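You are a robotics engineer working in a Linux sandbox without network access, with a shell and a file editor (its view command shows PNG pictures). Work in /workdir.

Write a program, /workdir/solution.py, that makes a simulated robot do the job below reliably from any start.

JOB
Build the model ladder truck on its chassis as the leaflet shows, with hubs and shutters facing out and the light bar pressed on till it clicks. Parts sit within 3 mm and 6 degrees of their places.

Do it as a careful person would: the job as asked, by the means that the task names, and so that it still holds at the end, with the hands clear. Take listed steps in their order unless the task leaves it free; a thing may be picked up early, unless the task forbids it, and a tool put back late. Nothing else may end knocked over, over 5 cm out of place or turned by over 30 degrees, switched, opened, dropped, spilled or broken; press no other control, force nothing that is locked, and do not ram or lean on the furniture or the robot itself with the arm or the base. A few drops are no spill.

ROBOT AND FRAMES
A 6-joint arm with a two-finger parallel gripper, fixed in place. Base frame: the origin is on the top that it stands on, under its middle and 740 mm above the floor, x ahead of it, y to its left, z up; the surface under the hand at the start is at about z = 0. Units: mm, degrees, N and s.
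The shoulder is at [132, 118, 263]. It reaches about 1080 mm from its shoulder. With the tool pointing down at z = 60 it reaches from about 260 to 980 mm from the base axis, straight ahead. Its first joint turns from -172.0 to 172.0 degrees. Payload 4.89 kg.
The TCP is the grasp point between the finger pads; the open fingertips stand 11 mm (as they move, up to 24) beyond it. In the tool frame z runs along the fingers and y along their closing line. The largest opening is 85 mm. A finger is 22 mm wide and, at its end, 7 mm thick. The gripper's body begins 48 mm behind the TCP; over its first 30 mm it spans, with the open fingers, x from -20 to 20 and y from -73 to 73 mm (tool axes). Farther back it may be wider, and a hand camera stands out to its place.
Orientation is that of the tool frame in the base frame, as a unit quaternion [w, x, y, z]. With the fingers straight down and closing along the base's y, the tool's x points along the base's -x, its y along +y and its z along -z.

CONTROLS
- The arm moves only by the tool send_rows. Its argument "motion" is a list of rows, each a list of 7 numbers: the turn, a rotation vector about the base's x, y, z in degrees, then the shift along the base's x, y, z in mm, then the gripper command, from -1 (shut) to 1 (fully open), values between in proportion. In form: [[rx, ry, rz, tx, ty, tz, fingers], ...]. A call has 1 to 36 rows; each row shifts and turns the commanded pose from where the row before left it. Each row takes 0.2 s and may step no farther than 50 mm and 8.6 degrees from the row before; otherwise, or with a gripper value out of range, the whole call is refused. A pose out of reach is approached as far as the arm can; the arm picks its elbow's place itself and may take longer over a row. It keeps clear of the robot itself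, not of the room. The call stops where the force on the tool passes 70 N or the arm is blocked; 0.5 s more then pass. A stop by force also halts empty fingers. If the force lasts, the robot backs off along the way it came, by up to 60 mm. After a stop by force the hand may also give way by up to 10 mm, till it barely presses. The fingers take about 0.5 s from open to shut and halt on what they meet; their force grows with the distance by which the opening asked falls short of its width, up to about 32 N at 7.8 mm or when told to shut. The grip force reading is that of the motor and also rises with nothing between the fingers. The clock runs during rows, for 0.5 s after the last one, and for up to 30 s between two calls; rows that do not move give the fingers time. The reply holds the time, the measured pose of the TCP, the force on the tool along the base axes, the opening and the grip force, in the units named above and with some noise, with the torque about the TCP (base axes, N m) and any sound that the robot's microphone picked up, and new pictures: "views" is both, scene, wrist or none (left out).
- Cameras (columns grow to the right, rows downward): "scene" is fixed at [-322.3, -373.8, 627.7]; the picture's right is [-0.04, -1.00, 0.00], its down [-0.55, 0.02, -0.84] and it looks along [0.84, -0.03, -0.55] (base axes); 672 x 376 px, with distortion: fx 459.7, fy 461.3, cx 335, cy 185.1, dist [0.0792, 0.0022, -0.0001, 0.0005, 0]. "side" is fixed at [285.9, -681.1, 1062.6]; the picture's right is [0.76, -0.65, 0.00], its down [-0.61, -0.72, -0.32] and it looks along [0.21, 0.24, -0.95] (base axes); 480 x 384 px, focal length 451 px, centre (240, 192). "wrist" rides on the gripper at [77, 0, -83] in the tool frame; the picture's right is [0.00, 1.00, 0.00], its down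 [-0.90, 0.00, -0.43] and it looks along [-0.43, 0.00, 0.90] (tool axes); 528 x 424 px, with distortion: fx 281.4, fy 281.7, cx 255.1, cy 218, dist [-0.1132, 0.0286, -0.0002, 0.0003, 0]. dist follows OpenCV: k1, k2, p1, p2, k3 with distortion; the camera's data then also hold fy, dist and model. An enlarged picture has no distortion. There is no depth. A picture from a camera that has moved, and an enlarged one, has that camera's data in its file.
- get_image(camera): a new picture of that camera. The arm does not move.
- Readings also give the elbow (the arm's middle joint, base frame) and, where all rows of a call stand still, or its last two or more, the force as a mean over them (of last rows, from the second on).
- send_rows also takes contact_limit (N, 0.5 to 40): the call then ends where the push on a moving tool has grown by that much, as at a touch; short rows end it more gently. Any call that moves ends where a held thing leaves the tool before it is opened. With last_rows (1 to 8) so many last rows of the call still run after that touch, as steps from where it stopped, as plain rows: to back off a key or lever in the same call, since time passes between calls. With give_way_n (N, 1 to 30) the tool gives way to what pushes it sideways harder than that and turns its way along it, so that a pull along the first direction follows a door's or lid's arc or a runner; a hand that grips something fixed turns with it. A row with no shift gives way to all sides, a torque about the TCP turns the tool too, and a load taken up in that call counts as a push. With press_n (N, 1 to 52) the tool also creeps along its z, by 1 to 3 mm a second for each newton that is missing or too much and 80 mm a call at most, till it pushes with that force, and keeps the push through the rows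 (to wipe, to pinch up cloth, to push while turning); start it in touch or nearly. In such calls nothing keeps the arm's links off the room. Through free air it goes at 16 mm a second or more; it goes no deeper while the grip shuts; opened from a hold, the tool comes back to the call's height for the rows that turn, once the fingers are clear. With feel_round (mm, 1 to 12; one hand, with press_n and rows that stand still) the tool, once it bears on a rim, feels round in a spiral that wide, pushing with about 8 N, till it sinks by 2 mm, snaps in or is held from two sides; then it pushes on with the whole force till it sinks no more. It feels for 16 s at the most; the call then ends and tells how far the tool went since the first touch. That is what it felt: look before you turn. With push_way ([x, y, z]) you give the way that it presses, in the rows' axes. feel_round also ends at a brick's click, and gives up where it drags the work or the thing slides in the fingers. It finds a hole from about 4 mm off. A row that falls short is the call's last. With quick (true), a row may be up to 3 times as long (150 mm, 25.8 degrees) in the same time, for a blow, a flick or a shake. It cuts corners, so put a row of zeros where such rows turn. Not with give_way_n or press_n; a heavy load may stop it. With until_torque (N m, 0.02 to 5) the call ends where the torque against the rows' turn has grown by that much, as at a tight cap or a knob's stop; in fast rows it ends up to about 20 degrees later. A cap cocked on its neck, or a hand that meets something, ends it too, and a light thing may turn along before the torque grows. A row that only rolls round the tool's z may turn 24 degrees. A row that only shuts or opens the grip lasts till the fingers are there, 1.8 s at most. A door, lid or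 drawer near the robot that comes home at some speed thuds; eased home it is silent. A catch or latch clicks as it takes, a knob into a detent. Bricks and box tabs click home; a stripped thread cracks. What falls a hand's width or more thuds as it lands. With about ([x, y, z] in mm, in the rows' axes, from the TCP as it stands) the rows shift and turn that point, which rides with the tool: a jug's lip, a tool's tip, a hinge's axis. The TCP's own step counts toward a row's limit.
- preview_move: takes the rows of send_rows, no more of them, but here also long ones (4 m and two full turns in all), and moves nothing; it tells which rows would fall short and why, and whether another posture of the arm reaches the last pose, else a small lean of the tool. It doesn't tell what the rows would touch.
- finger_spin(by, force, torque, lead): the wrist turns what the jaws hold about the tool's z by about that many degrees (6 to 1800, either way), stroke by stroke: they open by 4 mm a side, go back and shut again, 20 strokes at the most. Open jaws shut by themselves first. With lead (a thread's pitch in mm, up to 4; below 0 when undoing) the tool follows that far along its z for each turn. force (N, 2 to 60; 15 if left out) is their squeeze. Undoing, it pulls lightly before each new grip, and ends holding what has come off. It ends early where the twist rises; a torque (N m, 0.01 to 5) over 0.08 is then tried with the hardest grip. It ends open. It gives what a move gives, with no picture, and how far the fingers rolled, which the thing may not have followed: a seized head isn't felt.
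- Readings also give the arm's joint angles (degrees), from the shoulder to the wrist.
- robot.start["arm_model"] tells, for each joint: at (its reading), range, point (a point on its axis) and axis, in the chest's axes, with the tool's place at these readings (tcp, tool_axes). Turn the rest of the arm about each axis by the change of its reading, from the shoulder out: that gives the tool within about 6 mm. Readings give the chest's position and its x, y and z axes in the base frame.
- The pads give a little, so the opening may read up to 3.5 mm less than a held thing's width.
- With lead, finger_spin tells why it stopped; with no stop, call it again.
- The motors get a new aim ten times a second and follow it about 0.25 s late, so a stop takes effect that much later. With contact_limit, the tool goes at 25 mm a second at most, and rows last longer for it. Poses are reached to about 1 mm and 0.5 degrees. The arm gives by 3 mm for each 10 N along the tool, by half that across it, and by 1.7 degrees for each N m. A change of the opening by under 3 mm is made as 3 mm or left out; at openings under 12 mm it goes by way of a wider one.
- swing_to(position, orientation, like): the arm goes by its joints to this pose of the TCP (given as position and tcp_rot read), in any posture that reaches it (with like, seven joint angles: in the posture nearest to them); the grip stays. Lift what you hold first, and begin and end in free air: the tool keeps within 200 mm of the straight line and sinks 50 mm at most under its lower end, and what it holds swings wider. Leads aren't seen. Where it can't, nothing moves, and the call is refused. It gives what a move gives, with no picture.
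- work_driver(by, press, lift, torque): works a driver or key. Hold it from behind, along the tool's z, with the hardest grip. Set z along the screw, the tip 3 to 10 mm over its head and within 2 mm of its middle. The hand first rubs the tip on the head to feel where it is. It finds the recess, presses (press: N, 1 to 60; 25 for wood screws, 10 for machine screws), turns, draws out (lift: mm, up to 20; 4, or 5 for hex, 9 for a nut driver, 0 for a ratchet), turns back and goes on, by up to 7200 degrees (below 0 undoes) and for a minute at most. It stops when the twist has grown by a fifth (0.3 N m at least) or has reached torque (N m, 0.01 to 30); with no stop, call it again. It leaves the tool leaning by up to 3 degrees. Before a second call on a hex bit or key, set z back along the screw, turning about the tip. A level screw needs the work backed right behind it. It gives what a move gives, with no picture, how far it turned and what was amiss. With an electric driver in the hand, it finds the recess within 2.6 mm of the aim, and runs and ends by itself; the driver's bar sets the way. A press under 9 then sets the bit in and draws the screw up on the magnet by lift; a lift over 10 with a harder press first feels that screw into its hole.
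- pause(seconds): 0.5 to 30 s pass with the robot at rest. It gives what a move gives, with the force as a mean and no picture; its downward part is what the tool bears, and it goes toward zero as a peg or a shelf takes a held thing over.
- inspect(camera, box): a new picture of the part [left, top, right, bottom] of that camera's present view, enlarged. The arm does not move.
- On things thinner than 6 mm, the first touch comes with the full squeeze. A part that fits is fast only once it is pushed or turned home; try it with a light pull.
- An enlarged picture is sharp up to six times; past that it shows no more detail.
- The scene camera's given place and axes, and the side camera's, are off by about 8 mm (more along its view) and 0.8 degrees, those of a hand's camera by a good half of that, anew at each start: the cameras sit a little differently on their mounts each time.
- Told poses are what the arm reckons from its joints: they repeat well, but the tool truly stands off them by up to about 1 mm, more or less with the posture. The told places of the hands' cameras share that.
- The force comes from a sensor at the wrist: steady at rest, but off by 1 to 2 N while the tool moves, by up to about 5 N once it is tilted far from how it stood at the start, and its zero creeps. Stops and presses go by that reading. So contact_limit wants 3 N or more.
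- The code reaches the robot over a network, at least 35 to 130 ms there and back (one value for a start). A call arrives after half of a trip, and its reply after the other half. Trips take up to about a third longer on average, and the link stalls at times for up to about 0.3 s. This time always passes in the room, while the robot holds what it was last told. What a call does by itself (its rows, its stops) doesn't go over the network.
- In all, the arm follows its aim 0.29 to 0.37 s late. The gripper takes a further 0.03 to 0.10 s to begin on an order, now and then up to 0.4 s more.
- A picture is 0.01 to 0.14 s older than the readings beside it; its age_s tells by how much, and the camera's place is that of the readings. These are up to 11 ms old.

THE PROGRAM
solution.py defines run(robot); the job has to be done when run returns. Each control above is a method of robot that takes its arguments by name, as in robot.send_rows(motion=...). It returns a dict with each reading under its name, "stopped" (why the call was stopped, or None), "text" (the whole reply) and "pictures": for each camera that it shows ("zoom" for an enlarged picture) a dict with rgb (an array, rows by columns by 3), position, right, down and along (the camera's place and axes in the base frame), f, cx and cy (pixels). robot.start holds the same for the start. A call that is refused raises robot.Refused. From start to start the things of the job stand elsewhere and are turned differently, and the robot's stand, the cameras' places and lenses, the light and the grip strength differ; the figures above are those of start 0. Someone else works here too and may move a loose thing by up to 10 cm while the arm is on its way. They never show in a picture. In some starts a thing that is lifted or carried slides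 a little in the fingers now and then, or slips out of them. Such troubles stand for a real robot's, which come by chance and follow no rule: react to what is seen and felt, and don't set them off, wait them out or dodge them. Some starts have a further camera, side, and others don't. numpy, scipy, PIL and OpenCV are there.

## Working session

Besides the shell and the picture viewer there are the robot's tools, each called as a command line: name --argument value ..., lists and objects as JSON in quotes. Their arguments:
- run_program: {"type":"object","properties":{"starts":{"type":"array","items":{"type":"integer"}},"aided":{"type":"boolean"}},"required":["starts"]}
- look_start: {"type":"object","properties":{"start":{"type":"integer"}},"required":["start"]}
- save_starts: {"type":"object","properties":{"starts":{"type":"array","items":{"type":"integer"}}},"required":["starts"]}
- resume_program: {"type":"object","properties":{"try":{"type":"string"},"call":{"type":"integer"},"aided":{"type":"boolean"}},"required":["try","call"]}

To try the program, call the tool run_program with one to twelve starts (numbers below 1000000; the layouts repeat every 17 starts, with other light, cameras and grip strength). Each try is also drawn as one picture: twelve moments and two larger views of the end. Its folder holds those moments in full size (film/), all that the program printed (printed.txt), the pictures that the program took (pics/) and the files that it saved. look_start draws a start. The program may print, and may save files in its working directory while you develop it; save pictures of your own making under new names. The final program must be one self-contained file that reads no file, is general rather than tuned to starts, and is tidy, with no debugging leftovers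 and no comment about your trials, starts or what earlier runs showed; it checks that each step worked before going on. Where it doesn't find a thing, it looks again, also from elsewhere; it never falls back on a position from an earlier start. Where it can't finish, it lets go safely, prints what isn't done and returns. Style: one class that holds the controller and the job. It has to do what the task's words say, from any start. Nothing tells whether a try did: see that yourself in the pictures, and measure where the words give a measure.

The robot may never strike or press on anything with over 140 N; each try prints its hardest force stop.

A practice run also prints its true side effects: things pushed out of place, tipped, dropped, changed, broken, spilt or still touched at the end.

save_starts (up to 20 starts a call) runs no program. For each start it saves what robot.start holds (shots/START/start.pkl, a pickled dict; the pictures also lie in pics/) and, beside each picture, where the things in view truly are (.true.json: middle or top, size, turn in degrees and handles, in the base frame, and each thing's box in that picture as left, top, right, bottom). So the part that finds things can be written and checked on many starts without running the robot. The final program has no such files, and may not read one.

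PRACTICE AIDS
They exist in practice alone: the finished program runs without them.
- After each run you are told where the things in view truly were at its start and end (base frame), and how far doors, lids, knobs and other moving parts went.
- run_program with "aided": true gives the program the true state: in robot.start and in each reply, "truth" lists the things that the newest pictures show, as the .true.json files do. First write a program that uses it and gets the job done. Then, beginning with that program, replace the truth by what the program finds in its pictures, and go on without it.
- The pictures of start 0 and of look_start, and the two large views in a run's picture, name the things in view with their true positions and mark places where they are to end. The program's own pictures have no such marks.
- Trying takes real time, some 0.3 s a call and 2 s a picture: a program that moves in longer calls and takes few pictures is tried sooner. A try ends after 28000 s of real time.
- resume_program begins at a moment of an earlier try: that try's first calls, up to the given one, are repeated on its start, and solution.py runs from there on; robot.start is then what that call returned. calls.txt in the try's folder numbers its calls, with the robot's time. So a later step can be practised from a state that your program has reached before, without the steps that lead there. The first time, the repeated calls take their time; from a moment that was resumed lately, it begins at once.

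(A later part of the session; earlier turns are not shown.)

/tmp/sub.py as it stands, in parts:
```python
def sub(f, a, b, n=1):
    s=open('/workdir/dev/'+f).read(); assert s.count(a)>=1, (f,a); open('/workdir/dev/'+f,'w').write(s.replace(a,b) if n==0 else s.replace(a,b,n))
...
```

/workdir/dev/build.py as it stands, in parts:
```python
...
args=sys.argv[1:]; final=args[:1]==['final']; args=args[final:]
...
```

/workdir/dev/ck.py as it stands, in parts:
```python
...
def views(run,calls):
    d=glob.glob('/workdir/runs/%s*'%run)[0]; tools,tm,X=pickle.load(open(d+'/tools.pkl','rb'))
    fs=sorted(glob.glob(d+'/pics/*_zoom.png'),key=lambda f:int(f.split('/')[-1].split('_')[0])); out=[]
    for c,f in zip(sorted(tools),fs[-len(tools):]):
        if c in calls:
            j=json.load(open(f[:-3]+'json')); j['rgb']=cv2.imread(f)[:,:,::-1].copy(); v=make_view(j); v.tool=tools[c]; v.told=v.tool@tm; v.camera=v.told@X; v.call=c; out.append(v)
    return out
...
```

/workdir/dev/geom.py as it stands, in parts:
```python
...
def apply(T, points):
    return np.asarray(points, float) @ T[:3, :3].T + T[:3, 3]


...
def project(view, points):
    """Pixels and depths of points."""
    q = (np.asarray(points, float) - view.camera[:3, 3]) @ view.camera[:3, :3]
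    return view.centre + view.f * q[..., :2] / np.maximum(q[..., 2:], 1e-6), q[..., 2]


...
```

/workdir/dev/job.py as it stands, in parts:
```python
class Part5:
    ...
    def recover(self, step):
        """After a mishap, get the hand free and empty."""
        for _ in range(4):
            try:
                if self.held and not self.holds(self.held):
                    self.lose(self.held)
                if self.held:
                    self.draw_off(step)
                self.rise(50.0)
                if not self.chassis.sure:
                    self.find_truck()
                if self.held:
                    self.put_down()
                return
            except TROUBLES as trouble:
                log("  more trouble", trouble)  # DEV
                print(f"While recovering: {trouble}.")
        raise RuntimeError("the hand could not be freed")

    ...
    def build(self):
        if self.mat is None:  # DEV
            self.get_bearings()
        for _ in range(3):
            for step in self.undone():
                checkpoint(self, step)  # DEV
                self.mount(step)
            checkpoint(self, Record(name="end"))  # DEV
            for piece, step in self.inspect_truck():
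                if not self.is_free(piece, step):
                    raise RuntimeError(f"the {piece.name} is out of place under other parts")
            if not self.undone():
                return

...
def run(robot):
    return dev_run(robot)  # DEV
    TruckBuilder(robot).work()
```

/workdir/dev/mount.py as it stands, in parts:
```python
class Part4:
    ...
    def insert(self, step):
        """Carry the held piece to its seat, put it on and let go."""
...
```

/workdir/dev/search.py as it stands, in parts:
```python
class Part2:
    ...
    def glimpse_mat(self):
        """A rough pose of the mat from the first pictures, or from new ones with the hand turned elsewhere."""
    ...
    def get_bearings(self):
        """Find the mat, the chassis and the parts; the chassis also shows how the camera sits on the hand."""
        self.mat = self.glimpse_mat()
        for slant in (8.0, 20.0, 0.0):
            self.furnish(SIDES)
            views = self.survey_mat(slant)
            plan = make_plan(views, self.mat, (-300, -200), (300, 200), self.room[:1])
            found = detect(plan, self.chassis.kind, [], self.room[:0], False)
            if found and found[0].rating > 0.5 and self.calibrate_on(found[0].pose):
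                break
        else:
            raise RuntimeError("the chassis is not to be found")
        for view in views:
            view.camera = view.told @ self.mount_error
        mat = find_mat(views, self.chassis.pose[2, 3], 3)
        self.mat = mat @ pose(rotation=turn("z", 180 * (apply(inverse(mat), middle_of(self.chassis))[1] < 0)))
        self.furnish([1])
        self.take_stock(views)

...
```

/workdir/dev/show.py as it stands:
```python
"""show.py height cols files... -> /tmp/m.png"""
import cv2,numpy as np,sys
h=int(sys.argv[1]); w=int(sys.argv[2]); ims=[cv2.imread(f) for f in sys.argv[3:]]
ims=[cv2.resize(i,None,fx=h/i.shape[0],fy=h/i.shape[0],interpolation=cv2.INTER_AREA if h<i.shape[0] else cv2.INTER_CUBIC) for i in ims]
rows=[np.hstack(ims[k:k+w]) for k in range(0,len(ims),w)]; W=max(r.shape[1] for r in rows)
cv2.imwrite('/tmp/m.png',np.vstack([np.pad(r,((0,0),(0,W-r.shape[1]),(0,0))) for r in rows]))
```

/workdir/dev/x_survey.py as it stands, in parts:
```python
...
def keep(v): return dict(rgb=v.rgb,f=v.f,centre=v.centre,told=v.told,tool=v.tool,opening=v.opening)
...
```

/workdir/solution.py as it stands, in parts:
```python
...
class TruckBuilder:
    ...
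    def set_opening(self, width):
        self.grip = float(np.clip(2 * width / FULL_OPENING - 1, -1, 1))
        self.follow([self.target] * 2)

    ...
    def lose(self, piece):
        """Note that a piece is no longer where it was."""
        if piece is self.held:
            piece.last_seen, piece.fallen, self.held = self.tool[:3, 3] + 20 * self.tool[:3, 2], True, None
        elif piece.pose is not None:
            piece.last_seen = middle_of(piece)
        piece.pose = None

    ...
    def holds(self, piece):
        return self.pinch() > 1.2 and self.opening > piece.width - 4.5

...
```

View /tmp/m.png

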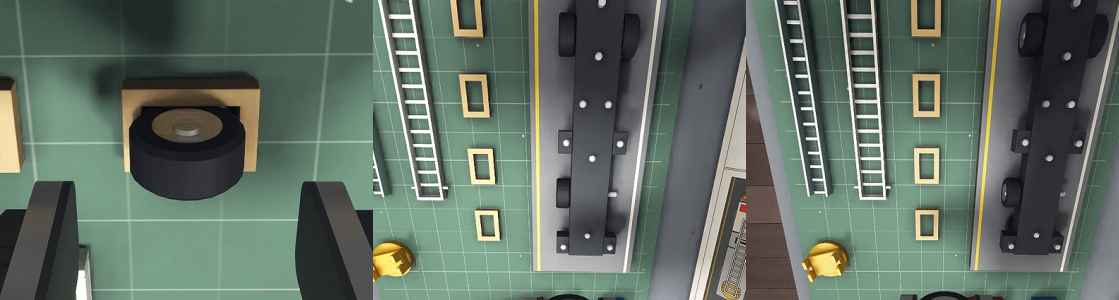

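```bash
cd /workdir && python - <<'E'
import sys; sys.path.insert(0,'dev')
from ck import *
vs=views('026_start0',list(range(245,497)))
best=[]
for v in vs:
    tip=apply(v.tool,np.array([0,0,24.]))
    u=project(v,tip)[0]
    best.append((v.size[1]-u[1],v.call,u,v))
best.sort(key=lambda b:-b[0])
print([(round(b[0]),b[1]) for b in best[:5]])
for k,b in enumerate(best[:2]):
    v=b[3]; x,y=b[2].astype(int); cv2.imwrite('/tmp/w%d.png'%k,v.rgb[max(0,y-130):y+100,x-150:x+150,::-1])
E
python dev/show.py 300 2 /tmp/w0.png /tmp/w1.png; cat dev/mount.py | sed -n 1,48p; sed -n 60,139p dev/arm.py
```

```text
[(-15, 463), (-15, 248), (-16, 296), (-16, 469), (-16, 369)]
class Part4:
    # ------------------------------------------------------------ mounting

    def seat_of(self, step):
        """Where a step's part belongs, going by the part that bears it."""
        host = next((p for p in self.mounted() if p.name == step.host), self.chassis)
        return host.pose @ inverse(host.step.place) @ step.place

    def way_of(self, step):
        """The direction in which a step's part goes on."""
        return self.seat_of(step)[:3, :3] @ KIT[step.name].way

    def tool_for(self, step):
        """The tool pose that seats the held piece, in that of its alike turns which suits the hand best."""
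        piece = self.held
        holds = [piece.in_hand @ A for A in piece.kind.alike]
        tools = np.array([self.seat_of(step) @ inverse(T) for T in holds])
        widths = np.full(len(tools), piece.width)
        cost, _ = hand_costs(raised(tools, piece.kind.let_go + 1.5), widths, self.site(), [3.5], -0.3)
        if not np.isfinite(cost.min()):
            raise RuntimeError(f"the {piece.name} cannot be seated as it is held")
        piece.in_hand, piece.gripped = holds[cost.argmin()], piece.gripped @ piece.kind.alike[cost.argmin()]
        return tools[cost.argmin()]

    def aim(self, step, views):
        """Look at the held piece and the truck from here; returns the tool pose that seats the piece."""
        views.append(self.sight_hold(60.0))
        if not self.held.sure:
            raise RuntimeError(f"the {step.name} sits oddly in the fingers")
        self.sight_truck(views)
        for host in (p for p in self.mounted() if p.name == step.host):
            doubt = spread(0.05, 0.4, 0.4, 0.1)
            host.pose = fit(views, host.kind.model, host.pose, doubt, (0.6, 0.4, 0.3), self.bodies(host)).pose
        return self.seat_of(step) @ inverse(self.held.in_hand)

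    def stand_off(self, goal):
        """A small sideways shift that keeps the held piece off its neighbours on the way down to the goal."""
        axes = self.chassis.pose[:3, :2]
        shifts = [axes @ s for s in itertools.product((0, 1.2, -1.2, 2.2, -2.2), repeat=2)]
        bulk, things = moved(self.held.in_hand, self.held.kind.bulk), self.site().things
        gaps = [clearance(moved(np.array([raised(shifted(goal, s), h) for h in (0, 10, 20)]), bulk), things, 2.6).min()
                for s in shifts]
        return shifts[np.argmax(gaps - 0.3 * np.linalg.norm(shifts, axis=1))]

    def draw_off(self, step):
        """Take the held piece back to where it is clear of its seat, if it is on it."""
        part, way = self.held.kind, self.way_of(step)
        offset = apply(self.tool @ self.held.in_hand, part.model.middle) - apply(self.seat_of(step), part.model.middle)
    """Poses from A to B, both included, along a straight line and within the wrist's range."""
    (lean_a, yaw_a), (lean_b, yaw_b) = lean_and_yaw(A), lean_and_yaw(B)
    turning = abs(yaw_b - yaw_a) + np.degrees(np.linalg.norm(lean_b - lean_a))
    count = int(max(1, np.ceil(apart(A, B)[0] / step), np.ceil(turning / angle)))
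    return np.array([pose(A[:3, 3] + s * (B[:3, 3] - A[:3, 3]), cv2.Rodrigues(lean_a + s * (lean_b - lean_a))[0]
                          @ turn("z", yaw_a + s * (yaw_b - yaw_a)) @ DOWN) for s in np.linspace(0, 1, count + 1)])


def helix(start, way, length, radius, pitch=1.8, twist=0.0):
    """Poses that advance along a direction while circling and twisting about it, and end on its line."""
    count = int(np.ceil(6 * length / pitch))
    aside = radius * unit(np.cross(way, [0.3, 0.5, 0.8]))
    path = [nudged(start, np.r_[way * np.radians(twist) * np.sin(0.45 * k),
                                way * length * k / count + turn(way, 60 * k) @ aside]) for k in range(1, count)]
    return path + [shifted(start, way * length)]


def steps_along(path):
    """The turns (degrees) and shifts from each pose of a path to the next."""
    steps = [difference(B, A) for A, B in zip(path, path[1:])]
    return [[*np.degrees(s[:3]).tolist(), *s[3:].tolist()] for s in steps]


def finger_extents(narrow, wide, margin=0.0):
    """The room that the fingers take between two openings."""
    inner, tip = narrow / 2 - margin, tip_reach(narrow) + margin
    return [(half + margin, (k * inner, k * (wide / 2 + thick + margin)), (tip - high, tip - low))
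            for k in SIDES for half, thick, low, high in [(11, 7.5, 0, 20), (11, 13, 20, 37), (17, 32, 37, 62)]]


def hand_bulk(narrow, wide):
    """The fingers, gripper body, camera and wrist, in the tool frame."""
    return blocks(*finger_extents(narrow, wide), (20, 73, (-78, tip_reach(narrow) - 60)), (38, 45, (-150, -70)),
                  ((30, 100), 18, (-115, -76)), ((-58, -30), 20, (-105, -60)), (55, 55, (-300, -150)))


def finger_shape(opening):
    """What the hand hides from its camera."""
    extents = [*finger_extents(opening, opening, 0.8), (20, 40, (-78, -48)), (38, 45, (-150, -70))]
    return shape(*[box(*e, BLACK) for e in extents])


# ---------------------------------------------------------------- clearances

def moved(T, boxes):
    """Boxes carried by a pose, or by each of a stack of poses."""
    result = boxes @ np.swapaxes(T[..., None, :3, :3], -1, -2)
    result[..., 0, :] += T[..., None, :3, 3]
    result[..., 1, :] = boxes[..., 1, :]
    return result


def box_gaps(a, b):
    """Separation of paired boxes, negative where they overlap."""
    R = a[:, 2:] @ np.swapaxes(b[:, 2:], 1, 2)
    t = np.einsum("nij,nj->ni", a[:, 2:], b[:, 0] - a[:, 0])
    edges = np.cross(np.eye(3)[:, None], np.swapaxes(R, 1, 2)[:, None]).reshape(-1, 9, 3)
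    axes = np.concatenate([np.broadcast_to(np.eye(3), R.shape), np.swapaxes(R, 1, 2), edges], 1)
    length = np.linalg.norm(axes, axis=2)
    gap = (np.abs(axes @ t[..., None]) - np.abs(axes) @ a[:, 1, :, None] - np.abs(axes @ R) @ b[:, 1, :, None])[..., 0]
    return np.where(length > 0.05, gap / np.maximum(length, 0.05), -np.inf).max(1)


def clearance(boxes, obstacles, enough=20.0):
    """The least gap, up to 'enough', between each set of boxes in a stack and the obstacles."""
    flat = boxes.reshape(-1, 5, 3)
    least = np.full(len(flat), float(enough))
    radius = np.linalg.norm(flat[:, 1], axis=1)
    for obstacle in obstacles:
        outside = np.maximum(np.abs((flat[:, 0] - obstacle[0]) @ obstacle[2:].T) - obstacle[1], 0)
        near = np.flatnonzero(np.linalg.norm(outside, axis=1) - radius < least)
        if len(near):
            least[near] = np.minimum(least[near], box_gaps(flat[near], np.broadcast_to(obstacle, (len(near), 5, 3))))
    return least.reshape(boxes.shape[:-2]).min(-1)


def raised(T, height):
    result = np.array(T)
    result[..., 2, 3] += height
    return result
```

View /tmp/m.png

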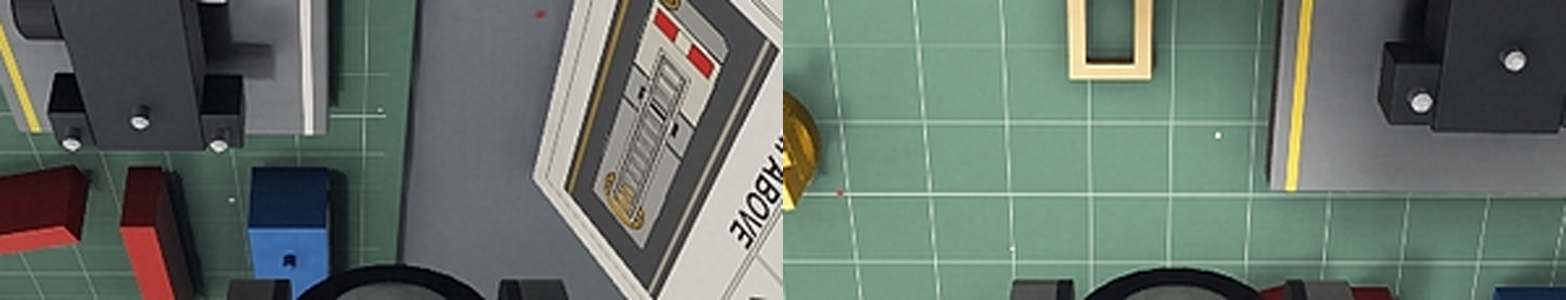

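```bash
cd /workdir && awk '$1>=695 && $1<=735' runs/026_start8/log.txt | cut -c1-170; echo ...; awk '$1>=771 && $1<=830' runs/026_start8/log.txt | cut -c1-170 | grep -v "truck s" | head -24; grep -n -A16 "^def locker_kind" dev/kit.py;  grep -n -B1 -A16 "^def kind" dev/kit.py
```

```text
695   truck s0.70 n1781 [-0.14 -0.01 -0.28 -0.11  0.07 -0.1 ]
695 check locker r0.68 s0.75 c0.91 n538 lead 199 [-0.49  0.05 -0.08  0.39  0.01  0.  ]
695 ===== locker
701 examine locker r0.67 s0.73 c0.91 n814 lead 425 [-0.38  1.42 -2.84 -0.14  0.59  0.05]
701 plan w13+14 tip [ 6.   0.  24.5] dir [ 0.  0. -1.] lean 0 cost 4.58  
705 pick locker r0.76 s0.76 c1.00 n123 [ 0.09 -0.76  0.1   0.02  0.    0.35]
711   shut 13.2 4.8 of 13.4 at [-0.4   0.28 -0.25  0.17  0.37  0.07] [-0.4  0.1  0.4]
713   hold r0.69 s0.70 c0.99 n73 [-0.03 -0.02 -0.04] [ 0.01  0.22 -0.  ] 13.2
716   hold r0.63 s0.63 c0.99 n72 [-0.04  0.09 -0.03] [0.04 0.32 0.07] 13.2
716   slid 1.2 from s0.63 n72 to r0.77 s0.77 c0.99 n76 [ 0.36  0.1  -2.45] [ 0.17  0.71 -0.05]
716   truck s0.74 n485 [ 0.26  0.18 -0.13  0.09  0.01 -0.01]
721   hold r0.74 s0.79 c0.95 n66 [ 0.01 -0.05  0.  ] [-0.01  0.06 -0.05] 13.2
721   truck s0.73 n912 [-0.21 -0.13  0.07  0.08 -0.01  0.06]
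724   touch, short 5.77 [-0.2  0.3  0.8] [-0.2   0.36 -5.76 -0.29  0.19  0.38]
725   rubbed, short 5.77 [-1.1  0.6  2.6] [-0.49  0.22 -5.76  0.01  0.31  0.89]
726   pushed, short 5.77 [0.2 0.4 0.7] [-0.49  0.22 -5.76 -0.03  0.21  0.89]
728   hold r0.74 s0.78 c0.94 n68 [ 0.09 -0.07  0.05] [-0.05  0.07 -0.28] 13.7
728   truck s0.76 n416 [ 0.18  0.05  0.28 -0.01  0.   -0.1 ]
731   touch, short 5.52 [-0.8  0.6  0.5] [-0.1  -0.04 -5.52 -0.33  0.    0.26]
732   rubbed, short 5.52 [-1.   0.4  2.9] [-0.38  0.24 -5.52  0.21  0.4   0.51]
733   pushed, short 5.52 [-1.1  0.1  1.1] [-0.39 -0.04 -5.52 -0.2   0.32  0.47]
735   hold r0.71 s0.78 c0.92 n73 [0.05 0.01 0.02] [-0.    0.06 -0.01] 13.7
735   truck s0.73 n400 [ 0.08  0.06  0.02 -0.01  0.01 -0.02]
...
771   rubbed, short 5.77 [ 3.2 -2.6  2.2] [-0.72  0.37 -5.76 -0.27 -0.43 -0.24]
772   pushed, short 5.17 [-0.3 -0.7  0.8] [-0.93  0.15 -5.16 -0.07 -0.26 -0.24]
773 TROUBLE the locker does not go on
778   hold r0.74 s0.75 c1.00 n72 [0.05 0.02 0.07] [ 0.01 -0.19  0.05] 13.2
783 put down locker 0 1.11 [-0.5  0.5  0.8]
791 examine locker r0.82 s0.82 c0.99 n343 lead 396 [ 0.06 -0.15 -0.22  0.25  0.05 -0.18]
791 plan w13+14 tip [-3.   0.  24.5] dir [ 0.  0. -1.] lean 0 cost 4.43  
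795 pick locker r0.80 s0.81 c0.99 n121 [-0.4   0.34  0.08 -0.01 -0.04  0.01]
801   shut 13.2 4.8 of 13.4 at [-0.53 -0.41  0.48  0.39 -0.25  0.12] [-0.7  0.3  1.1]
803   hold r0.77 s0.78 c0.99 n68 [-0.24  0.09 -0.05] [-0.    0.03 -0.01] 13.2
806   hold r0.75 s0.77 c0.98 n69 [-0.05 -0.01 -0.08] [-0.01  0.06  0.  ] 13.2
811   hold r0.72 s0.77 c0.94 n63 [ 0.05 -0.03  0.02] [-0.    0.01 -0.03] 13.2
814   touch, short 3.9 [-0.7  0.1  0.3] [ 0.01 -0.07 -3.9   0.17  0.09 -0.03]
815   pushed, short 3.9 [-0.4  0.3  0.7] [ 0.15 -0.07 -3.9   0.17  0.09 -0.03]
815   centre [ 0.18 -0.06]
822 check locker r0.70 s0.75 c0.94 n553 lead 288 [ 0.07  0.23 -0.14  0.18  0.1   0.42]
822 ===== deck
828 examine deck r0.72 s0.74 c0.97 n377 lead 26 [ 0.42 -0.01 -1.73  0.52 -0.02  0.03]
141:def locker_kind():
142-    body = (58, 6.7, (0, 28))
143-    shutters = [box((x - 18, x + 18), (-6.9, -6.7), (2, 26), SILVER) for x in (-38, 0, 38)]
144-    handles = [box((x - 5.6, x + 5.6), (-7.0, -6.9), (4.5, 6.2), BLACK) for x in (-38, 0, 38)]
145-    holes = [lathe([(2.9, -0.02), (2.9, 0)], BLACK, pose((47 * k, 0, 0)), 12) for k in SIDES]
146-    model = shape(box(*body, RED, 0.3), *shutters, *handles, *holes)
147-    return kind(model, [body], [("y", *body), ("z", *body)], mistakes=about("z", 180), let_go=4.0)
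148-
149-
150-def deck_kind():
151-    body = (58, 29, (0, 9))
152-    model = shape(box(*body, SILVER, 0.3), peg(32, 0, 9, SILVER, 4.0, chamfer=1.1))
153-    return kind(model, [body, ((28, 36), 4, (9, 15))], [("y", *body), ("z", *body)], mistakes=about("z", 180))
154-
155-
156-def rest_kind():
157-    ears = [(6.5, (14.5 * k, 18 * k), (19, 27)) for k in SIDES]
39-
40:def kind(model, extents, holds=(), alike=(), **details):
41-    """A kind of part: its looks, its bulk, the pairs of faces to hold it by, the turns that leave it alike."""
42-    record = Record(model=model, bulk=blocks(*extents), alike=[np.eye(4), *alike],
43-                    holds=[Record(axis="xyz".index(axis), patch=spans(*patch)) for axis, *patch in holds],
44-                    entry=6.0, way=np.array([0.0, 0.0, -1.0]), let_go=0.0, squeeze=5.3, snaps=False, mistakes=[])
45-    record.faces, record.tumbles = distinct(FACES, record.alike), tumbles(record.bulk)
46-    vars(record).update(details)
47-    return record
48-
49-
50-def about(axis, *angles, point=(0, 0, 0)):
51-    return [pose(point - turn(axis, a) @ point, turn(axis, a)) for a in angles]
52-
53-
54-def chassis_kind():
55-    base, frame, nose = (145, 55, (0, 14)), ((-102, 110), 17, (23.5, 44)), ((-121, -100), 17, (23.5, 30))
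56-    outriggers = [((x - 9, x + 9), (17 * k, 29 * k), (28, 44)) for x in (5, 99) for k in SIDES]
```

```bash
cd /workdir && python - <<'E'
import sys; sys.path.insert(0,'dev')
from sub import *
sub('dev/job.py','''                if self.held and not self.holds(self.held):
                    self.lose(self.held)
''','''                if self.held and not self.holds(self.held):
                    width = self.held.width
                    self.lose(self.held)
                    self.set_opening(width + 7)
''')
E
cat dev/sub.py dev/build.py; python dev/build.py final; cp solution.py /tmp/final.py; python dev/build.py; awk 'length>120{print FILENAME": "FNR": "length}' /tmp/final.py | wc -l; wc -l /tmp/final.py; python - <<'E'
import ast,re,collections
src=open('/tmp/final.py').read(); t=ast.parse(src)
names=[n.name for n in ast.walk(t) if isinstance(n,(ast.FunctionDef,ast.ClassDef))]
for n in t.body:
    if isinstance(n,ast.Assign):
        names+=[x.id for tg in n.targets for x in ast.walk(tg) if isinstance(x,ast.Name)]
print('unused',[n for n in names if len(re.findall(r'\b'+n+r'\b',src))<2])
print('classes',[n.name for n in ast.walk(t) if isinstance(n,ast.ClassDef)])
print('nodoc',[n.name for n in ast.walk(t) if isinstance(n,ast.FunctionDef) and not ast.get_docstring(n)])
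E
python -m pyflakes /tmp/final.py 2>&1 | head; sed -n 1,30p /tmp/final.py
```

```text
def sub(f, a, b, n=1):
    s=open('/workdir/dev/'+f).read(); assert s.count(a)>=1, (f,a); open('/workdir/dev/'+f,'w').write(s.replace(a,b) if n==0 else s.replace(a,b,n))
def cut(f, a, b, new):
    s=open('/workdir/dev/'+f).read(); i=s.index(a); j=len(s) if b is None else s.index(b,i); open('/workdir/dev/'+f,'w').write(s[:i]+new+s[j:])
"""build.py [final] [module...] -> solution.py"""
import sys,re
args=sys.argv[1:]; final=args[:1]==['final']; args=args[final:]
mods=args or 'geom kit arm fit detect grasp motion search handle mount job'.split()+([] if final else ['debug'])
out=[]
for k,f in enumerate(mods):
    s=open('/workdir/dev/'+f+'.py').read()
    if k: s=re.sub(r'\Afrom \w+ import \*\n+','',s)
    cont=s.startswith('class Part')
    if cont: s=s.split('\n',1)[1]
    if final: s=''.join(l for l in s.splitlines(True) if '# DEV' not in l)
    out.append(('' if not k else '\n' if cont else '\n\n')+s.strip('\n')+'\n')
import os,glob
if os.environ.get('CK'):
    r,c=os.environ['CK'].split(':'); out.append('RESUME = (%s, %r)\n'%(c,open(glob.glob('/workdir/runs/%s*/ck/%s.pkl'%(r,c))[0],'rb').read()))
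open('/workdir/solution.py','w').write(''.join(out))
compile(''.join(out),'solution.py','exec')
8
2176 /tmp/final.py
python3.13: No module named pyflakes
import itertools
from types import SimpleNamespace as Record

import cv2
import numpy as np
from scipy import ndimage
from scipy.spatial.transform import Rotation


# ---------------------------------------------------------------- poses

def turn(axis, degrees):
    """Rotation matrix about 'x', 'y', 'z' or about a vector."""
    if isinstance(axis, str):
        axis = np.eye(3)["xyz".index(axis)]
    return cv2.Rodrigues(unit(axis) * np.radians(degrees))[0]


def unit(v):
    v = np.asarray(v, float)
    return v / np.maximum(np.linalg.norm(v, axis=-1, keepdims=True), 1e-12)


def pose(position=(0, 0, 0), rotation=None):
    T = np.eye(4)
    T[:3, 3] = position
    if rotation is not None:
        T[:3, :3] = rotation
    return T
Traceback (most recent call last):
  File "<stdin>", line 3, in <module>
  File "/workdir/dev/sub.py", line 2, in sub
    s=open('/workdir/dev/'+f).read(); assert s.count(a)>=1, (f,a); open('/workdir/dev/'+f,'w').write(s.replace(a,b) if n==0 else s.replace(a,b,n))
      ~~~~^^^^^^^^^^^^^^^^^^^
FileNotFoundError: [Errno 2] No such file or directory: '/workdir/dev/dev/job.py'
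Traceback (most recent call last):
  File "/workdir/dev/build.py", line 17, in <module>
    compile(''.join(out),'solution.py','exec')
    ~~~~~~~^^^^^^^^^^^^^^^^^^^^^^^^^^^^^^^^^^^
  File "solution.py", line 2148
    for _ in range(3):
                      ^
IndentationError: unindent does not match any outer indentation level
Traceback (most recent call last):
  File "<stdin>", line 2, in <module>
IndentationError: unindent does not match any outer indentation level
```

```bash
cd /workdir && python - <<'E'
import sys; sys.path.insert(0,'dev')
from sub import *
sub('job.py','''                if self.held and not self.holds(self.held):
                    self.lose(self.held)
''','''                if self.held and not self.holds(self.held):
                    width = self.held.width
                    self.lose(self.held)
                    self.set_opening(width + 7)
''')
sub('job.py','''        if self.mat is None:  # DEV
            self.get_bearings()
''','''        self.get_bearings()
''')
sub('search.py','''        self.mat = self.glimpse_mat()
''','''        if self.mat is not None: return  # DEV
        self.mat = self.glimpse_mat()
''')
E
cat > dev/lint.py <<'E'
import ast,re,subprocess,builtins
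subprocess.run('cp solution.py /tmp/keep.py; python dev/build.py final; cp solution.py /tmp/final.py; cp /tmp/keep.py solution.py',shell=True,cwd='/workdir')
src=open('/tmp/final.py').read(); t=ast.parse(src)
names=[n.name for n in ast.walk(t) if isinstance(n,(ast.FunctionDef,ast.ClassDef))]
for n in t.body:
    if isinstance(n,ast.Assign):
        names+=[x.id for tg in n.targets for x in ast.walk(tg) if isinstance(x,ast.Name)]
print(len(src.splitlines()),'lines; unused',[n for n in names if len(re.findall(r'\b'+n+r'\b',src))<2])
print('classes',[n.name for n in ast.walk(t) if isinstance(n,ast.ClassDef)])
for f in ast.walk(t):
    if isinstance(f,ast.FunctionDef):
        st={x.id for x in ast.walk(f) if isinstance(x,ast.Name) and isinstance(x.ctx,ast.Store)}|{a.arg for a in f.args.args}
        ld={x.id for x in ast.walk(f) if isinstance(x,ast.Name) and isinstance(x.ctx,ast.Load)}
        if st-ld-{'_','self'}: print('unused local',f.name,st-ld-{'_'})
allst={x.id for x in ast.walk(t) if isinstance(x,ast.Name) and isinstance(x.ctx,ast.Store)}|{a.arg for a in ast.walk(t) if isinstance(a,ast.arg)}|set(names)|set(dir(builtins))|{'np','cv2','itertools','Record','ndimage','Rotation'}|{h.name for h in ast.walk(t) if isinstance(h,ast.ExceptHandler)}
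print('undefined',{x.id for x in ast.walk(t) if isinstance(x,ast.Name)}-allst)
kw={k.arg for c in ast.walk(t) if isinstance(c,ast.Call) and getattr(c.func,'id','')=='Record' for k in c.keywords if k.arg}|{x.attr for x in ast.walk(t) if isinstance(x,ast.Attribute) and isinstance(x.ctx,ast.Store)}
print('fields never read',kw-{x.attr for x in ast.walk(t) if isinstance(x,ast.Attribute) and isinstance(x.ctx,ast.Load)})
for k,l in enumerate(src.splitlines()):
    if len(l)>120: print(k+1,len(l),l.strip()[:110])
E
python dev/lint.py
```

```text
2178 lines; unused ['__init__']
classes ['TruckBuilder']
undefined set()
fields never read {'crease', 'face', 'edge', 'doubt', 'share'}
876 122 spots, ground = np.vstack([spots, spots[either]]), np.round(np.r_[heights[0], heights[1, either]] / LEVEL).ast
878 130 return Record(views=views, frame=frame, origin=origin, cells=cells, spots=spots, ground=ground, filled=np.zero
1064 121 taken = np.concatenate([barred, *[moved(p.pose, p.kind.bulk) for p in known if not fallen or p.name != "cab sh
1066 124 doubt, tolerances = (spread(12, 10, 5, 6), (4, 2.5, 1.5, 1.0, 0.8)) if fallen else (spread(4, 4, 4, 3), (2.5, 
1418 121 return "would fall short" not in self.robot.preview_move(motion=[[*s, self.grip] for s in steps_along(path)])
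1547 129 return [self.photograph(point, 130.0) for point in points if self.go_look(point, heading(self.mat[:3, 0]), sla
1610 121 seen = appraise(near, piece.kind.model, piece.pose, spread(1, 2, 1.5, 1), (1.5, 0.8), self.bodies(piece))
1809 127 tips, gain = np.array([0, 0, tip_reach(piece.width) - 4]), 0.9 if exceeds(seen.pose, piece.gripped, 1.2, 1.8) 
```

```bash
cd /workdir && sed -n 32,350p dev/geom.py; cat dev/fit.py
```

```text
def inverse(T):
    return pose(-T[:3, :3].T @ T[:3, 3], T[:3, :3].T)


def squared(T):
    """T with the rounding errors taken out of its rotation."""
    u, _, v = np.linalg.svd(T[:3, :3])
    return pose(T[:3, 3], u @ v)


def apply(T, points):
    return np.asarray(points, float) @ T[:3, :3].T + T[:3, 3]


def shifted(T, offset):
    return pose(T[:3, 3] + offset, T[:3, :3])


def rotation_vector(R):
    return Rotation.from_matrix(R).as_rotvec()


def turn_between(a, b):
    """The shortest rotation vector that takes one unit vector to another."""
    axis = np.cross(a, b)
    return unit(axis) * np.arctan2(np.linalg.norm(axis), a @ b)


def directions(count):
    """Unit vectors spread evenly over the sphere."""
    z, angle = 1 - (2 * np.arange(count) + 1) / count, np.arange(count) * np.pi * (3 - 5 ** 0.5)
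    return np.c_[np.sqrt(1 - z * z) * np.cos(angle), np.sqrt(1 - z * z) * np.sin(angle), z]


def nudged(T, step):
    """T turned about its own origin by step[:3] (radians) and shifted by step[3:]."""
    return pose(T[:3, 3] + step[3:], cv2.Rodrigues(np.array(step[:3], float))[0] @ T[:3, :3])


def difference(A, B):
    """The step that nudges B onto A."""
    return np.r_[rotation_vector(A[:3, :3] @ B[:3, :3].T), A[:3, 3] - B[:3, 3]]


def apart(A, B):
    """Distance (mm) and angle (degrees) between two poses."""
    step = difference(A, B)
    return np.linalg.norm(step[3:]), np.degrees(np.linalg.norm(step[:3]))


def exceeds(A, B, distance, angle):
    return bool(np.any(np.greater(apart(A, B), (distance, angle))))


def heading(v):
    return np.degrees(np.arctan2(v[1], v[0]))


def wrapped(degrees):
    return (degrees + 180.0) % 360.0 - 180.0


# ---------------------------------------------------------------- shapes

def solid(rings, colour, bevel=0.0, place=None):
    """A convex solid through stacked counter-clockwise polygons, with rounded edges."""
    rings = np.asarray(rings, float)
    if place is not None:
        rings = apply(place, rings)
    levels, n = rings.shape[:2]
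    normals = [-unit(np.cross(rings[0, 1] - rings[0, 0], rings[0, 2] - rings[0, 1]))]
    normals.append(-normals[0])
    offsets = [normals[0] @ rings[0, 0], normals[1] @ rings[-1, 0]]
    edges = []
    for k, i in itertools.product(range(levels), range(n)):
        j = (i + 1) % n
        face = 2 + k * n + i
        edges.append((rings[k, i], rings[k, j], face - n if k else 0, face if k < levels - 1 else 1))
        if k < levels - 1:
            normals.append(unit(np.cross(rings[k, j] - rings[k, i], rings[k + 1, i] - rings[k, i])))
            offsets.append(normals[-1] @ rings[k, i])
            edges.append((rings[k, j], rings[k + 1, j], face, 2 + k * n + j))
    return Record(normals=np.array(normals), offsets=np.array(offsets), edges=edges,
                  corners=rings.reshape(-1, 3), colour=colour, bevel=bevel)


def prism(outline, z, colour, bevel=0.0, place=None):
    return solid([[(x, y, h) for x, y in outline] for h in sorted(z)], colour, bevel, place)


def box(x, y, z, colour, bevel=0.0):
    """A box; a single number stands for the span from -n to n."""
    (x0, x1), (y0, y1), z = [sorted(s) if np.ndim(s) else (-s, s) for s in (x, y, z)]
    return prism([(x0, y0), (x1, y0), (x1, y1), (x0, y1)], z, colour, bevel)


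def lathe(profile, colour, place=None, sides=20):
    """A turned solid from (radius, height) pairs."""
    a = (np.arange(sides) + 0.5) * 2 * np.pi / sides
    return solid([np.c_[r * np.cos(a), r * np.sin(a), np.full(sides, h)] for r, h in profile],
                 colour, 0.0, place)


def peg(x, y, z, colour, radius=2.5, height=6.0, chamfer=1.2, rotation=None):
    return lathe([(radius, 0), (radius, height - chamfer), (radius - chamfer, height)],
                 colour, pose((x, y, z), rotation), 16)


def placed(body, T):
    """A solid carried to another frame."""
    normals = body.normals @ T[:3, :3].T
    return Record(normals=normals, offsets=body.offsets + normals @ T[:3, 3], corners=apply(T, body.corners),
                  edges=[(apply(T, a), apply(T, b), left, right) for a, b, left, right in body.edges],
                  colour=body.colour, bevel=body.bevel)


def shape(*solids):
    """Join solids into one model that can be projected and hit by rays."""
    first = np.cumsum([0] + [len(s.offsets) for s in solids])
    edges = [(a, b, fa + k, fb + k, s.bevel) for s, k in zip(solids, first) for a, b, fa, fb in s.edges]
    start, end, left, right, bevel = (np.array(column) for column in zip(*edges))
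    normals = np.vstack([s.normals for s in solids])
    corners = np.vstack([s.corners for s in solids])
    low, high = corners.min(0), corners.max(0)
    return Record(solids=solids, first=first, normals=normals, corners=corners,
                  offsets=np.concatenate([s.offsets for s in solids]),
                  colour=np.repeat([s.colour for s in solids], np.diff(first)),
                  start=start, end=end, left=left, right=right, bevel=bevel,
                  sharp=np.sum(normals[left] * normals[right], 1) < 0.88,
                  low=low, high=high, middle=(low + high) / 2, radius=np.linalg.norm(high - low) / 2,
                  centres=np.array([(s.corners.min(0) + s.corners.max(0)) / 2 for s in solids]),
                  radii=np.array([np.linalg.norm(np.ptp(s.corners, axis=0)) / 2 for s in solids]))


def wireframe(model, spacing=2.0):
    """Points along all the edges of a model."""
    counts = 2 + (np.linalg.norm(model.end - model.start, axis=1) / spacing).astype(int)
    return np.vstack([np.linspace(a, b, n) for a, b, n in zip(model.start, model.end, counts)])


def filling(model, spacing=3.0):
    """Points along the edges of a model and throughout its solids."""
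    axes = [np.linspace(a + 0.05, b - 0.05, 2 + int((b - a) / spacing)) for a, b in zip(model.low, model.high)]
    grid = np.stack(np.meshgrid(*axes), -1).reshape(-1, 3)
    within = np.any([np.all(grid @ s.normals.T <= s.offsets + 0.35, 1) for s in model.solids], 0)
    return np.vstack([wireframe(model, spacing), grid[within]])


def cast(model, T, origin, rays):
    """Distance to the first hit (inf for none) and its face, for unit rays from one origin."""
    origin = (origin - T[:3, 3]) @ T[:3, :3]
    rays = rays @ T[:3, :3]
    distance, face = np.full(len(rays), np.inf), np.full(len(rays), -1)
    towards = model.centres - origin
    near = np.sum(towards ** 2, 1) - (rays @ towards.T) ** 2 < model.radii ** 2
    for k in np.flatnonzero(near.any(0)):
        body, index = model.solids[k], np.flatnonzero(near[:, k])
        slope = rays[index] @ body.normals.T
        slope[np.abs(slope) < 1e-9] = 1e-9
        t = (body.offsets - body.normals @ origin) / slope
        entries = np.where(slope < 0, t, -np.inf)
        which = entries.argmax(1)
        entry = entries[np.arange(len(index)), which]
        hit = (entry < np.where(slope > 0, t, np.inf).min(1)) & (entry > 0) & (entry < distance[index])
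        distance[index[hit]] = entry[hit]
        face[index[hit]] = which[hit] + model.first[k]
    return distance, face


def cast_all(bodies, origin, rays):
    """Distance to the first of several (model, pose) bodies along each ray."""
    distance = np.full(len(rays), np.inf)
    for model, T in bodies:
        towards = apply(T, model.middle) - origin
        near = towards @ towards - (rays @ towards) ** 2 < model.radius ** 2
        if near.any():
            distance[near] = np.minimum(distance[near], cast(model, T, origin, rays[near])[0])
    return distance


# ---------------------------------------------------------------- pictures

def make_view(picture):
    """An undistorted picture with its camera; integer coordinates are pixel centres."""
    rgb, f = picture["rgb"], picture["f"]
    centre = np.array([picture["cx"], picture["cy"]]) - 0.5
    if "dist" in picture:
        lens = np.array([[f, 0, centre[0]], [0, picture.get("fy", f), centre[1]], [0, 0, 1]])
        ideal = np.array([[f, 0, centre[0]], [0, f, centre[1]], [0, 0, 1]])
        maps = cv2.initUndistortRectifyMap(lens, np.array(picture["dist"], float), None, ideal,
                                           rgb.shape[1::-1], cv2.CV_32FC1)
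        rgb = cv2.remap(rgb, *maps, cv2.INTER_CUBIC, borderMode=cv2.BORDER_REPLICATE)
    camera = squared(pose(picture["position"], np.array([picture["right"], picture["down"], picture["along"]]).T))
    tone = cv2.GaussianBlur(np.sqrt(rgb.astype(np.float32) + 8) * 16, (0, 0), 0.8)
    return Record(rgb=rgb, tone=tone, f=f, centre=centre, size=np.array(rgb.shape[1::-1]),
                  told=camera, camera=camera, blockers=[])


def project(view, points):
    """Pixels and depths of points."""
    q = (np.asarray(points, float) - view.camera[:3, 3]) @ view.camera[:3, :3]
    return view.centre + view.f * q[..., :2] / np.maximum(q[..., 2:], 1e-6), q[..., 2]


def sight(view, pixels):
    """Unit rays through pixels."""
    q = (np.asarray(pixels, float) - view.centre) / view.f
    return unit(np.concatenate([q, np.ones_like(q[..., :1])], -1)) @ view.camera[:3, :3].T


def inside(view, pixels, margin=0):
    return np.all((pixels >= margin) & (pixels <= view.size - 1 - margin), -1)


def sample(image, pixels):
    flat = np.asarray(pixels, np.float32).reshape(-1, 2)
    padded = np.resize(flat, (-(-len(flat) // 1024), 1024, 2))
    values = cv2.remap(image, padded, None, cv2.INTER_LINEAR, borderMode=cv2.BORDER_REPLICATE)
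    return values.reshape(-1, *image.shape[2:])[:len(flat)].reshape(*np.shape(pixels)[:-1], *image.shape[2:])


# ---------------------------------------------------------------- fitting models to edges

def edge_points(model, origin, edge, share):
    """Where rounded edges show from the origin, in the model's frame."""
    along = model.end[edge] - model.start[edge]
    points = model.start[edge] + share[:, None] * along
    a, b = model.normals[model.left[edge]], model.normals[model.right[edge]]
    ray = unit(points - origin)
    crease = (np.sum(a * ray, 1) < 0) & (np.sum(b * ray, 1) < 0)
    outward = unit(np.cross(along, ray))
    outward *= np.sign(np.sum(outward * (a + b), 1))[:, None]
    outward[crease] = unit(a + b)[crease]
    axis = (a + b) / (1 + np.sum(a * b, 1))[:, None]
    return points + model.bevel[edge, None] * (outward - axis), unit(along), crease


def visible_edges(view, model, T, spacing, others=()):
    """Points spread over the edges that the view shows of the model at T."""
    eye = view.camera[:3, 3]
    origin = (eye - T[:3, 3]) @ T[:3, :3]
    facing = model.normals @ origin > model.offsets
    a, b = facing[model.left], facing[model.right]
    edges = np.flatnonzero((a != b) | (a & model.sharp))
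    ends = project(view, apply(T, np.stack([model.start[edges], model.end[edges]])))[0]
    run = np.r_[0, np.cumsum(np.minimum(np.linalg.norm(ends[1] - ends[0], axis=1), 4000))]
    stations = np.arange(spacing / 2, run[-1], spacing)
    slot = np.searchsorted(run, stations) - 1
    edge, share = edges[slot], (stations - run[slot]) / np.diff(run)[slot]
    local, along, crease = edge_points(model, origin, edge, share)
    points = apply(T, local)
    pixels, depth = project(view, points)
    keep = np.flatnonzero(inside(view, pixels, 4) & (depth > 20))
    points, pixels, depth = points[keep], pixels[keep], depth[keep]
    tangent = unit(project(view, points + along[keep] @ T[:3, :3].T * 0.1)[0] - pixels)
    normal = np.c_[-tangent[:, 1], tangent[:, 0]]
    reach = np.linalg.norm(points - eye, axis=1)
    bevel = model.bevel[edge[keep]]
    aside = normal * ((0.12 + 0.45 * bevel) * view.f / depth)[:, None]
    distance, face = cast(model, T, eye, sight(view, np.vstack([pixels - aside, pixels + aside])))
    distance, face = distance.reshape(2, -1), face.reshape(2, -1)
    own = (face == model.left[edge[keep]]) | (face == model.right[edge[keep]])
    covered = (distance < reach - 1.5 - 2 * bevel) & ~own
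    level = np.sum(model.normals[face[0]] * model.normals[face[1]], 1) > 0.88
    step = np.abs(np.minimum(distance[0], 1e6) - np.minimum(distance[1], 1e6)) > 2.0
    colour = np.where(face >= 0, model.colour[face], -1)
    shows = ~covered.any(0) & (face >= 0).any(0) & (~level | step | (colour[0] != colour[1]))
    shows &= own.any(0) | (np.abs(distance - reach) < 1.0).any(0)
    for offset in (-3, 3):
        rays = sight(view, pixels + offset * normal)
        shows &= cast_all(list(view.blockers) + list(others), eye, rays) > reach - 1.0
    keep = keep[shows]
    return Record(local=local[keep], normal=normal[shows], colour=colour[:, shows].T, face=face[:, shows].T,
                  edge=edge[keep], share=share[keep], crease=crease[keep])


def edge_profiles(view, pixels, normal, reach):
    """Colour and contrast across edges, at steps of one pixel out to either side."""
    steps = np.arange(-reach - 2, reach + 3)
    tangent = np.c_[normal[:, 1], -normal[:, 0]]
    line = pixels[:, None] + steps[:, None] * normal[:, None]
    tone = sum(sample(view.tone, line + k * tangent[:, None]) for k in (-1.5, 0, 1.5)) / 3
    across = np.linalg.norm(tone[:, 2:] - tone[:, :-2], axis=2) / 2
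    return tone, across


def find_edges(view, pixels, normal, reach, count=4):
    """The clearest edges along each normal: their offsets (pixels) and weights."""
    _, contrast = edge_profiles(view, pixels, normal, reach)
    before, middle, after = contrast[:, :-2], contrast[:, 1:-1], contrast[:, 2:]
    peaks = np.where((middle >= before) & (middle > after) & (middle > 1.5), middle, 0)
    best = np.argsort(-peaks, 1)[:, :count]
    before, middle, after, height = (np.take_along_axis(c, best, 1) for c in (before, middle, after, peaks))
    offset = best - reach + 0.5 * (after - before) / np.maximum(2 * middle - before - after, 1e-6) * (height > 0)
    return offset, height ** 2 / (height ** 2 + 6.0 ** 2) * (height / np.maximum(height[:, :1], 1e-6)) ** 0.5


def match_edges(view, model, T, reach, spacing, others=()):
    """Pair the model's visible edges with candidates in the picture."""
    match = visible_edges(view, model, T, spacing, others)
    match.view = view
    if len(match.local):
        pixels = project(view, apply(T, match.local))[0]
        offset, match.weight = find_edges(view, pixels, match.normal, reach)
        match.found = np.sum(pixels * match.normal, 1)[:, None] + offset
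    return match


def edge_errors(match, points, tolerance):
    """Error (pixels), weight and the error's gradient for each matched point."""
    view = match.view
    pixels, depth = project(view, points)
    error = match.found - np.sum(pixels * match.normal, 1)[:, None]
    weight = match.weight * np.exp(-0.5 * (error / tolerance) ** 2)
    total = weight.sum(1)
    error = np.sum(weight * error, 1) / np.maximum(total, 1e-12)
    lateral = np.sum((pixels - view.centre) * match.normal, 1)
    gradient = np.c_[view.f * match.normal, -lateral] / depth[:, None] @ view.camera[:3, :3].T
    return error, total / (total + 0.15), gradient
from arm import *


def spread(tilt, yaw, across, height):
    """How far a pose may be off: degrees about and millimetres along the horizontal and the vertical."""
    return np.r_[np.radians([tilt, tilt, yaw]), across, across, height]


def scale(view, point):
    """Pixels per millimetre at a point."""
    return view.f / max(project(view, point)[1], 20.0)


def matches_for(views, model, T, tolerance, others):
    found = []
    for view in views:
        pixels = max(0.7, tolerance * scale(view, apply(T, model.middle)))
        match = match_edges(view, model, T, int(2.5 * pixels + 2), 6, others)
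        match.tolerance, match.floor = pixels, max(pixels, 0.5 * scale(view, apply(T, model.middle)))
        if len(match.local):
            found.append(match)
    return found


def fit(views, model, T, doubt, tolerances, others=(), expected=None):
    """Move the model from T onto the edges in the views; 'doubt' is the spread about the expected pose."""
    expected = T if expected is None else expected
    for tolerance in tolerances:
        matches = matches_for(views, model, T, tolerance, others)
        for _ in range(4):
            H, b = np.diag(doubt ** -2.0), difference(expected, T) / doubt ** 2
            for match in matches:
                points = apply(T, match.local)
                error, weight, gradient = edge_errors(match, points, match.tolerance)
                J = np.c_[np.cross(points - T[:3, 3], gradient), gradient]
                weight = weight / (4 * match.floor ** 2)
                H, b = H + J.T @ (J * weight[:, None]), b + J.T @ (weight * error)
            T = nudged(T, np.linalg.solve(H, b))
    weights = np.concatenate([[]] + [edge_errors(m, apply(T, m.local), m.tolerance)[1] for m in matches])
    return Record(pose=squared(T), doubt=np.sqrt(np.diag(np.linalg.inv(H))), count=len(weights),
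                  support=weights.sum() / (len(weights) + 5))


def calibrate(stations, model, T):
    """The camera's true place on its mount, and the model's pose, from groups of views taken round it."""
    mount, wobble = np.eye(4), np.zeros((len(stations), 6))
    doubt = np.r_[spread(0.3, 5, 20, 10), spread(0.6, 0.6, 5, 6), np.tile(spread(0.03, 0.03, 0.3, 0.3), len(stations))]
    first = T
    for tolerance in (8, 6, 4, 3, 2, 1.4, 1, 0.7, 0.5, 0.35):
        groups = [matches_for(views, model, T, tolerance, ()) for views in stations]
        for _ in range(3):
            H = np.diag(doubt ** -2.0)
            b = -np.r_[difference(T, first), difference(mount, np.eye(4)), wobble.ravel()] / doubt ** 2
            for k, matches in enumerate(groups):
                for match in matches:
                    points, camera = apply(T, match.local), match.view.camera
                    error, weight, gradient = edge_errors(match, points, match.tolerance)
                    own = -np.c_[np.cross(points - camera[:3, 3], gradient), gradient]
                    J = np.zeros((len(error), len(doubt)))
                    J[:, :6] = np.c_[np.cross(points - T[:3, 3], gradient), gradient]
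                    J[:, 6:12] = np.c_[own[:, :3] @ match.view.told[:3, :3], own[:, 3:] @ match.view.told[:3, :3]]
                    J[:, 12 + 6 * k:18 + 6 * k] = own
                    weight = weight / (4 * match.tolerance ** 2)
                    H, b = H + J.T @ (J * weight[:, None]), b + J.T @ (weight * error)
            step = np.linalg.solve(H, b)
            T, mount, wobble = nudged(T, step[:6]), nudged(mount, step[6:12]), wobble + step[12:].reshape(-1, 6)
            for views, off in zip(stations, wobble):
                for view in views:
                    view.camera = nudged(view.told @ mount, off)
    return mount, squared(T)
```

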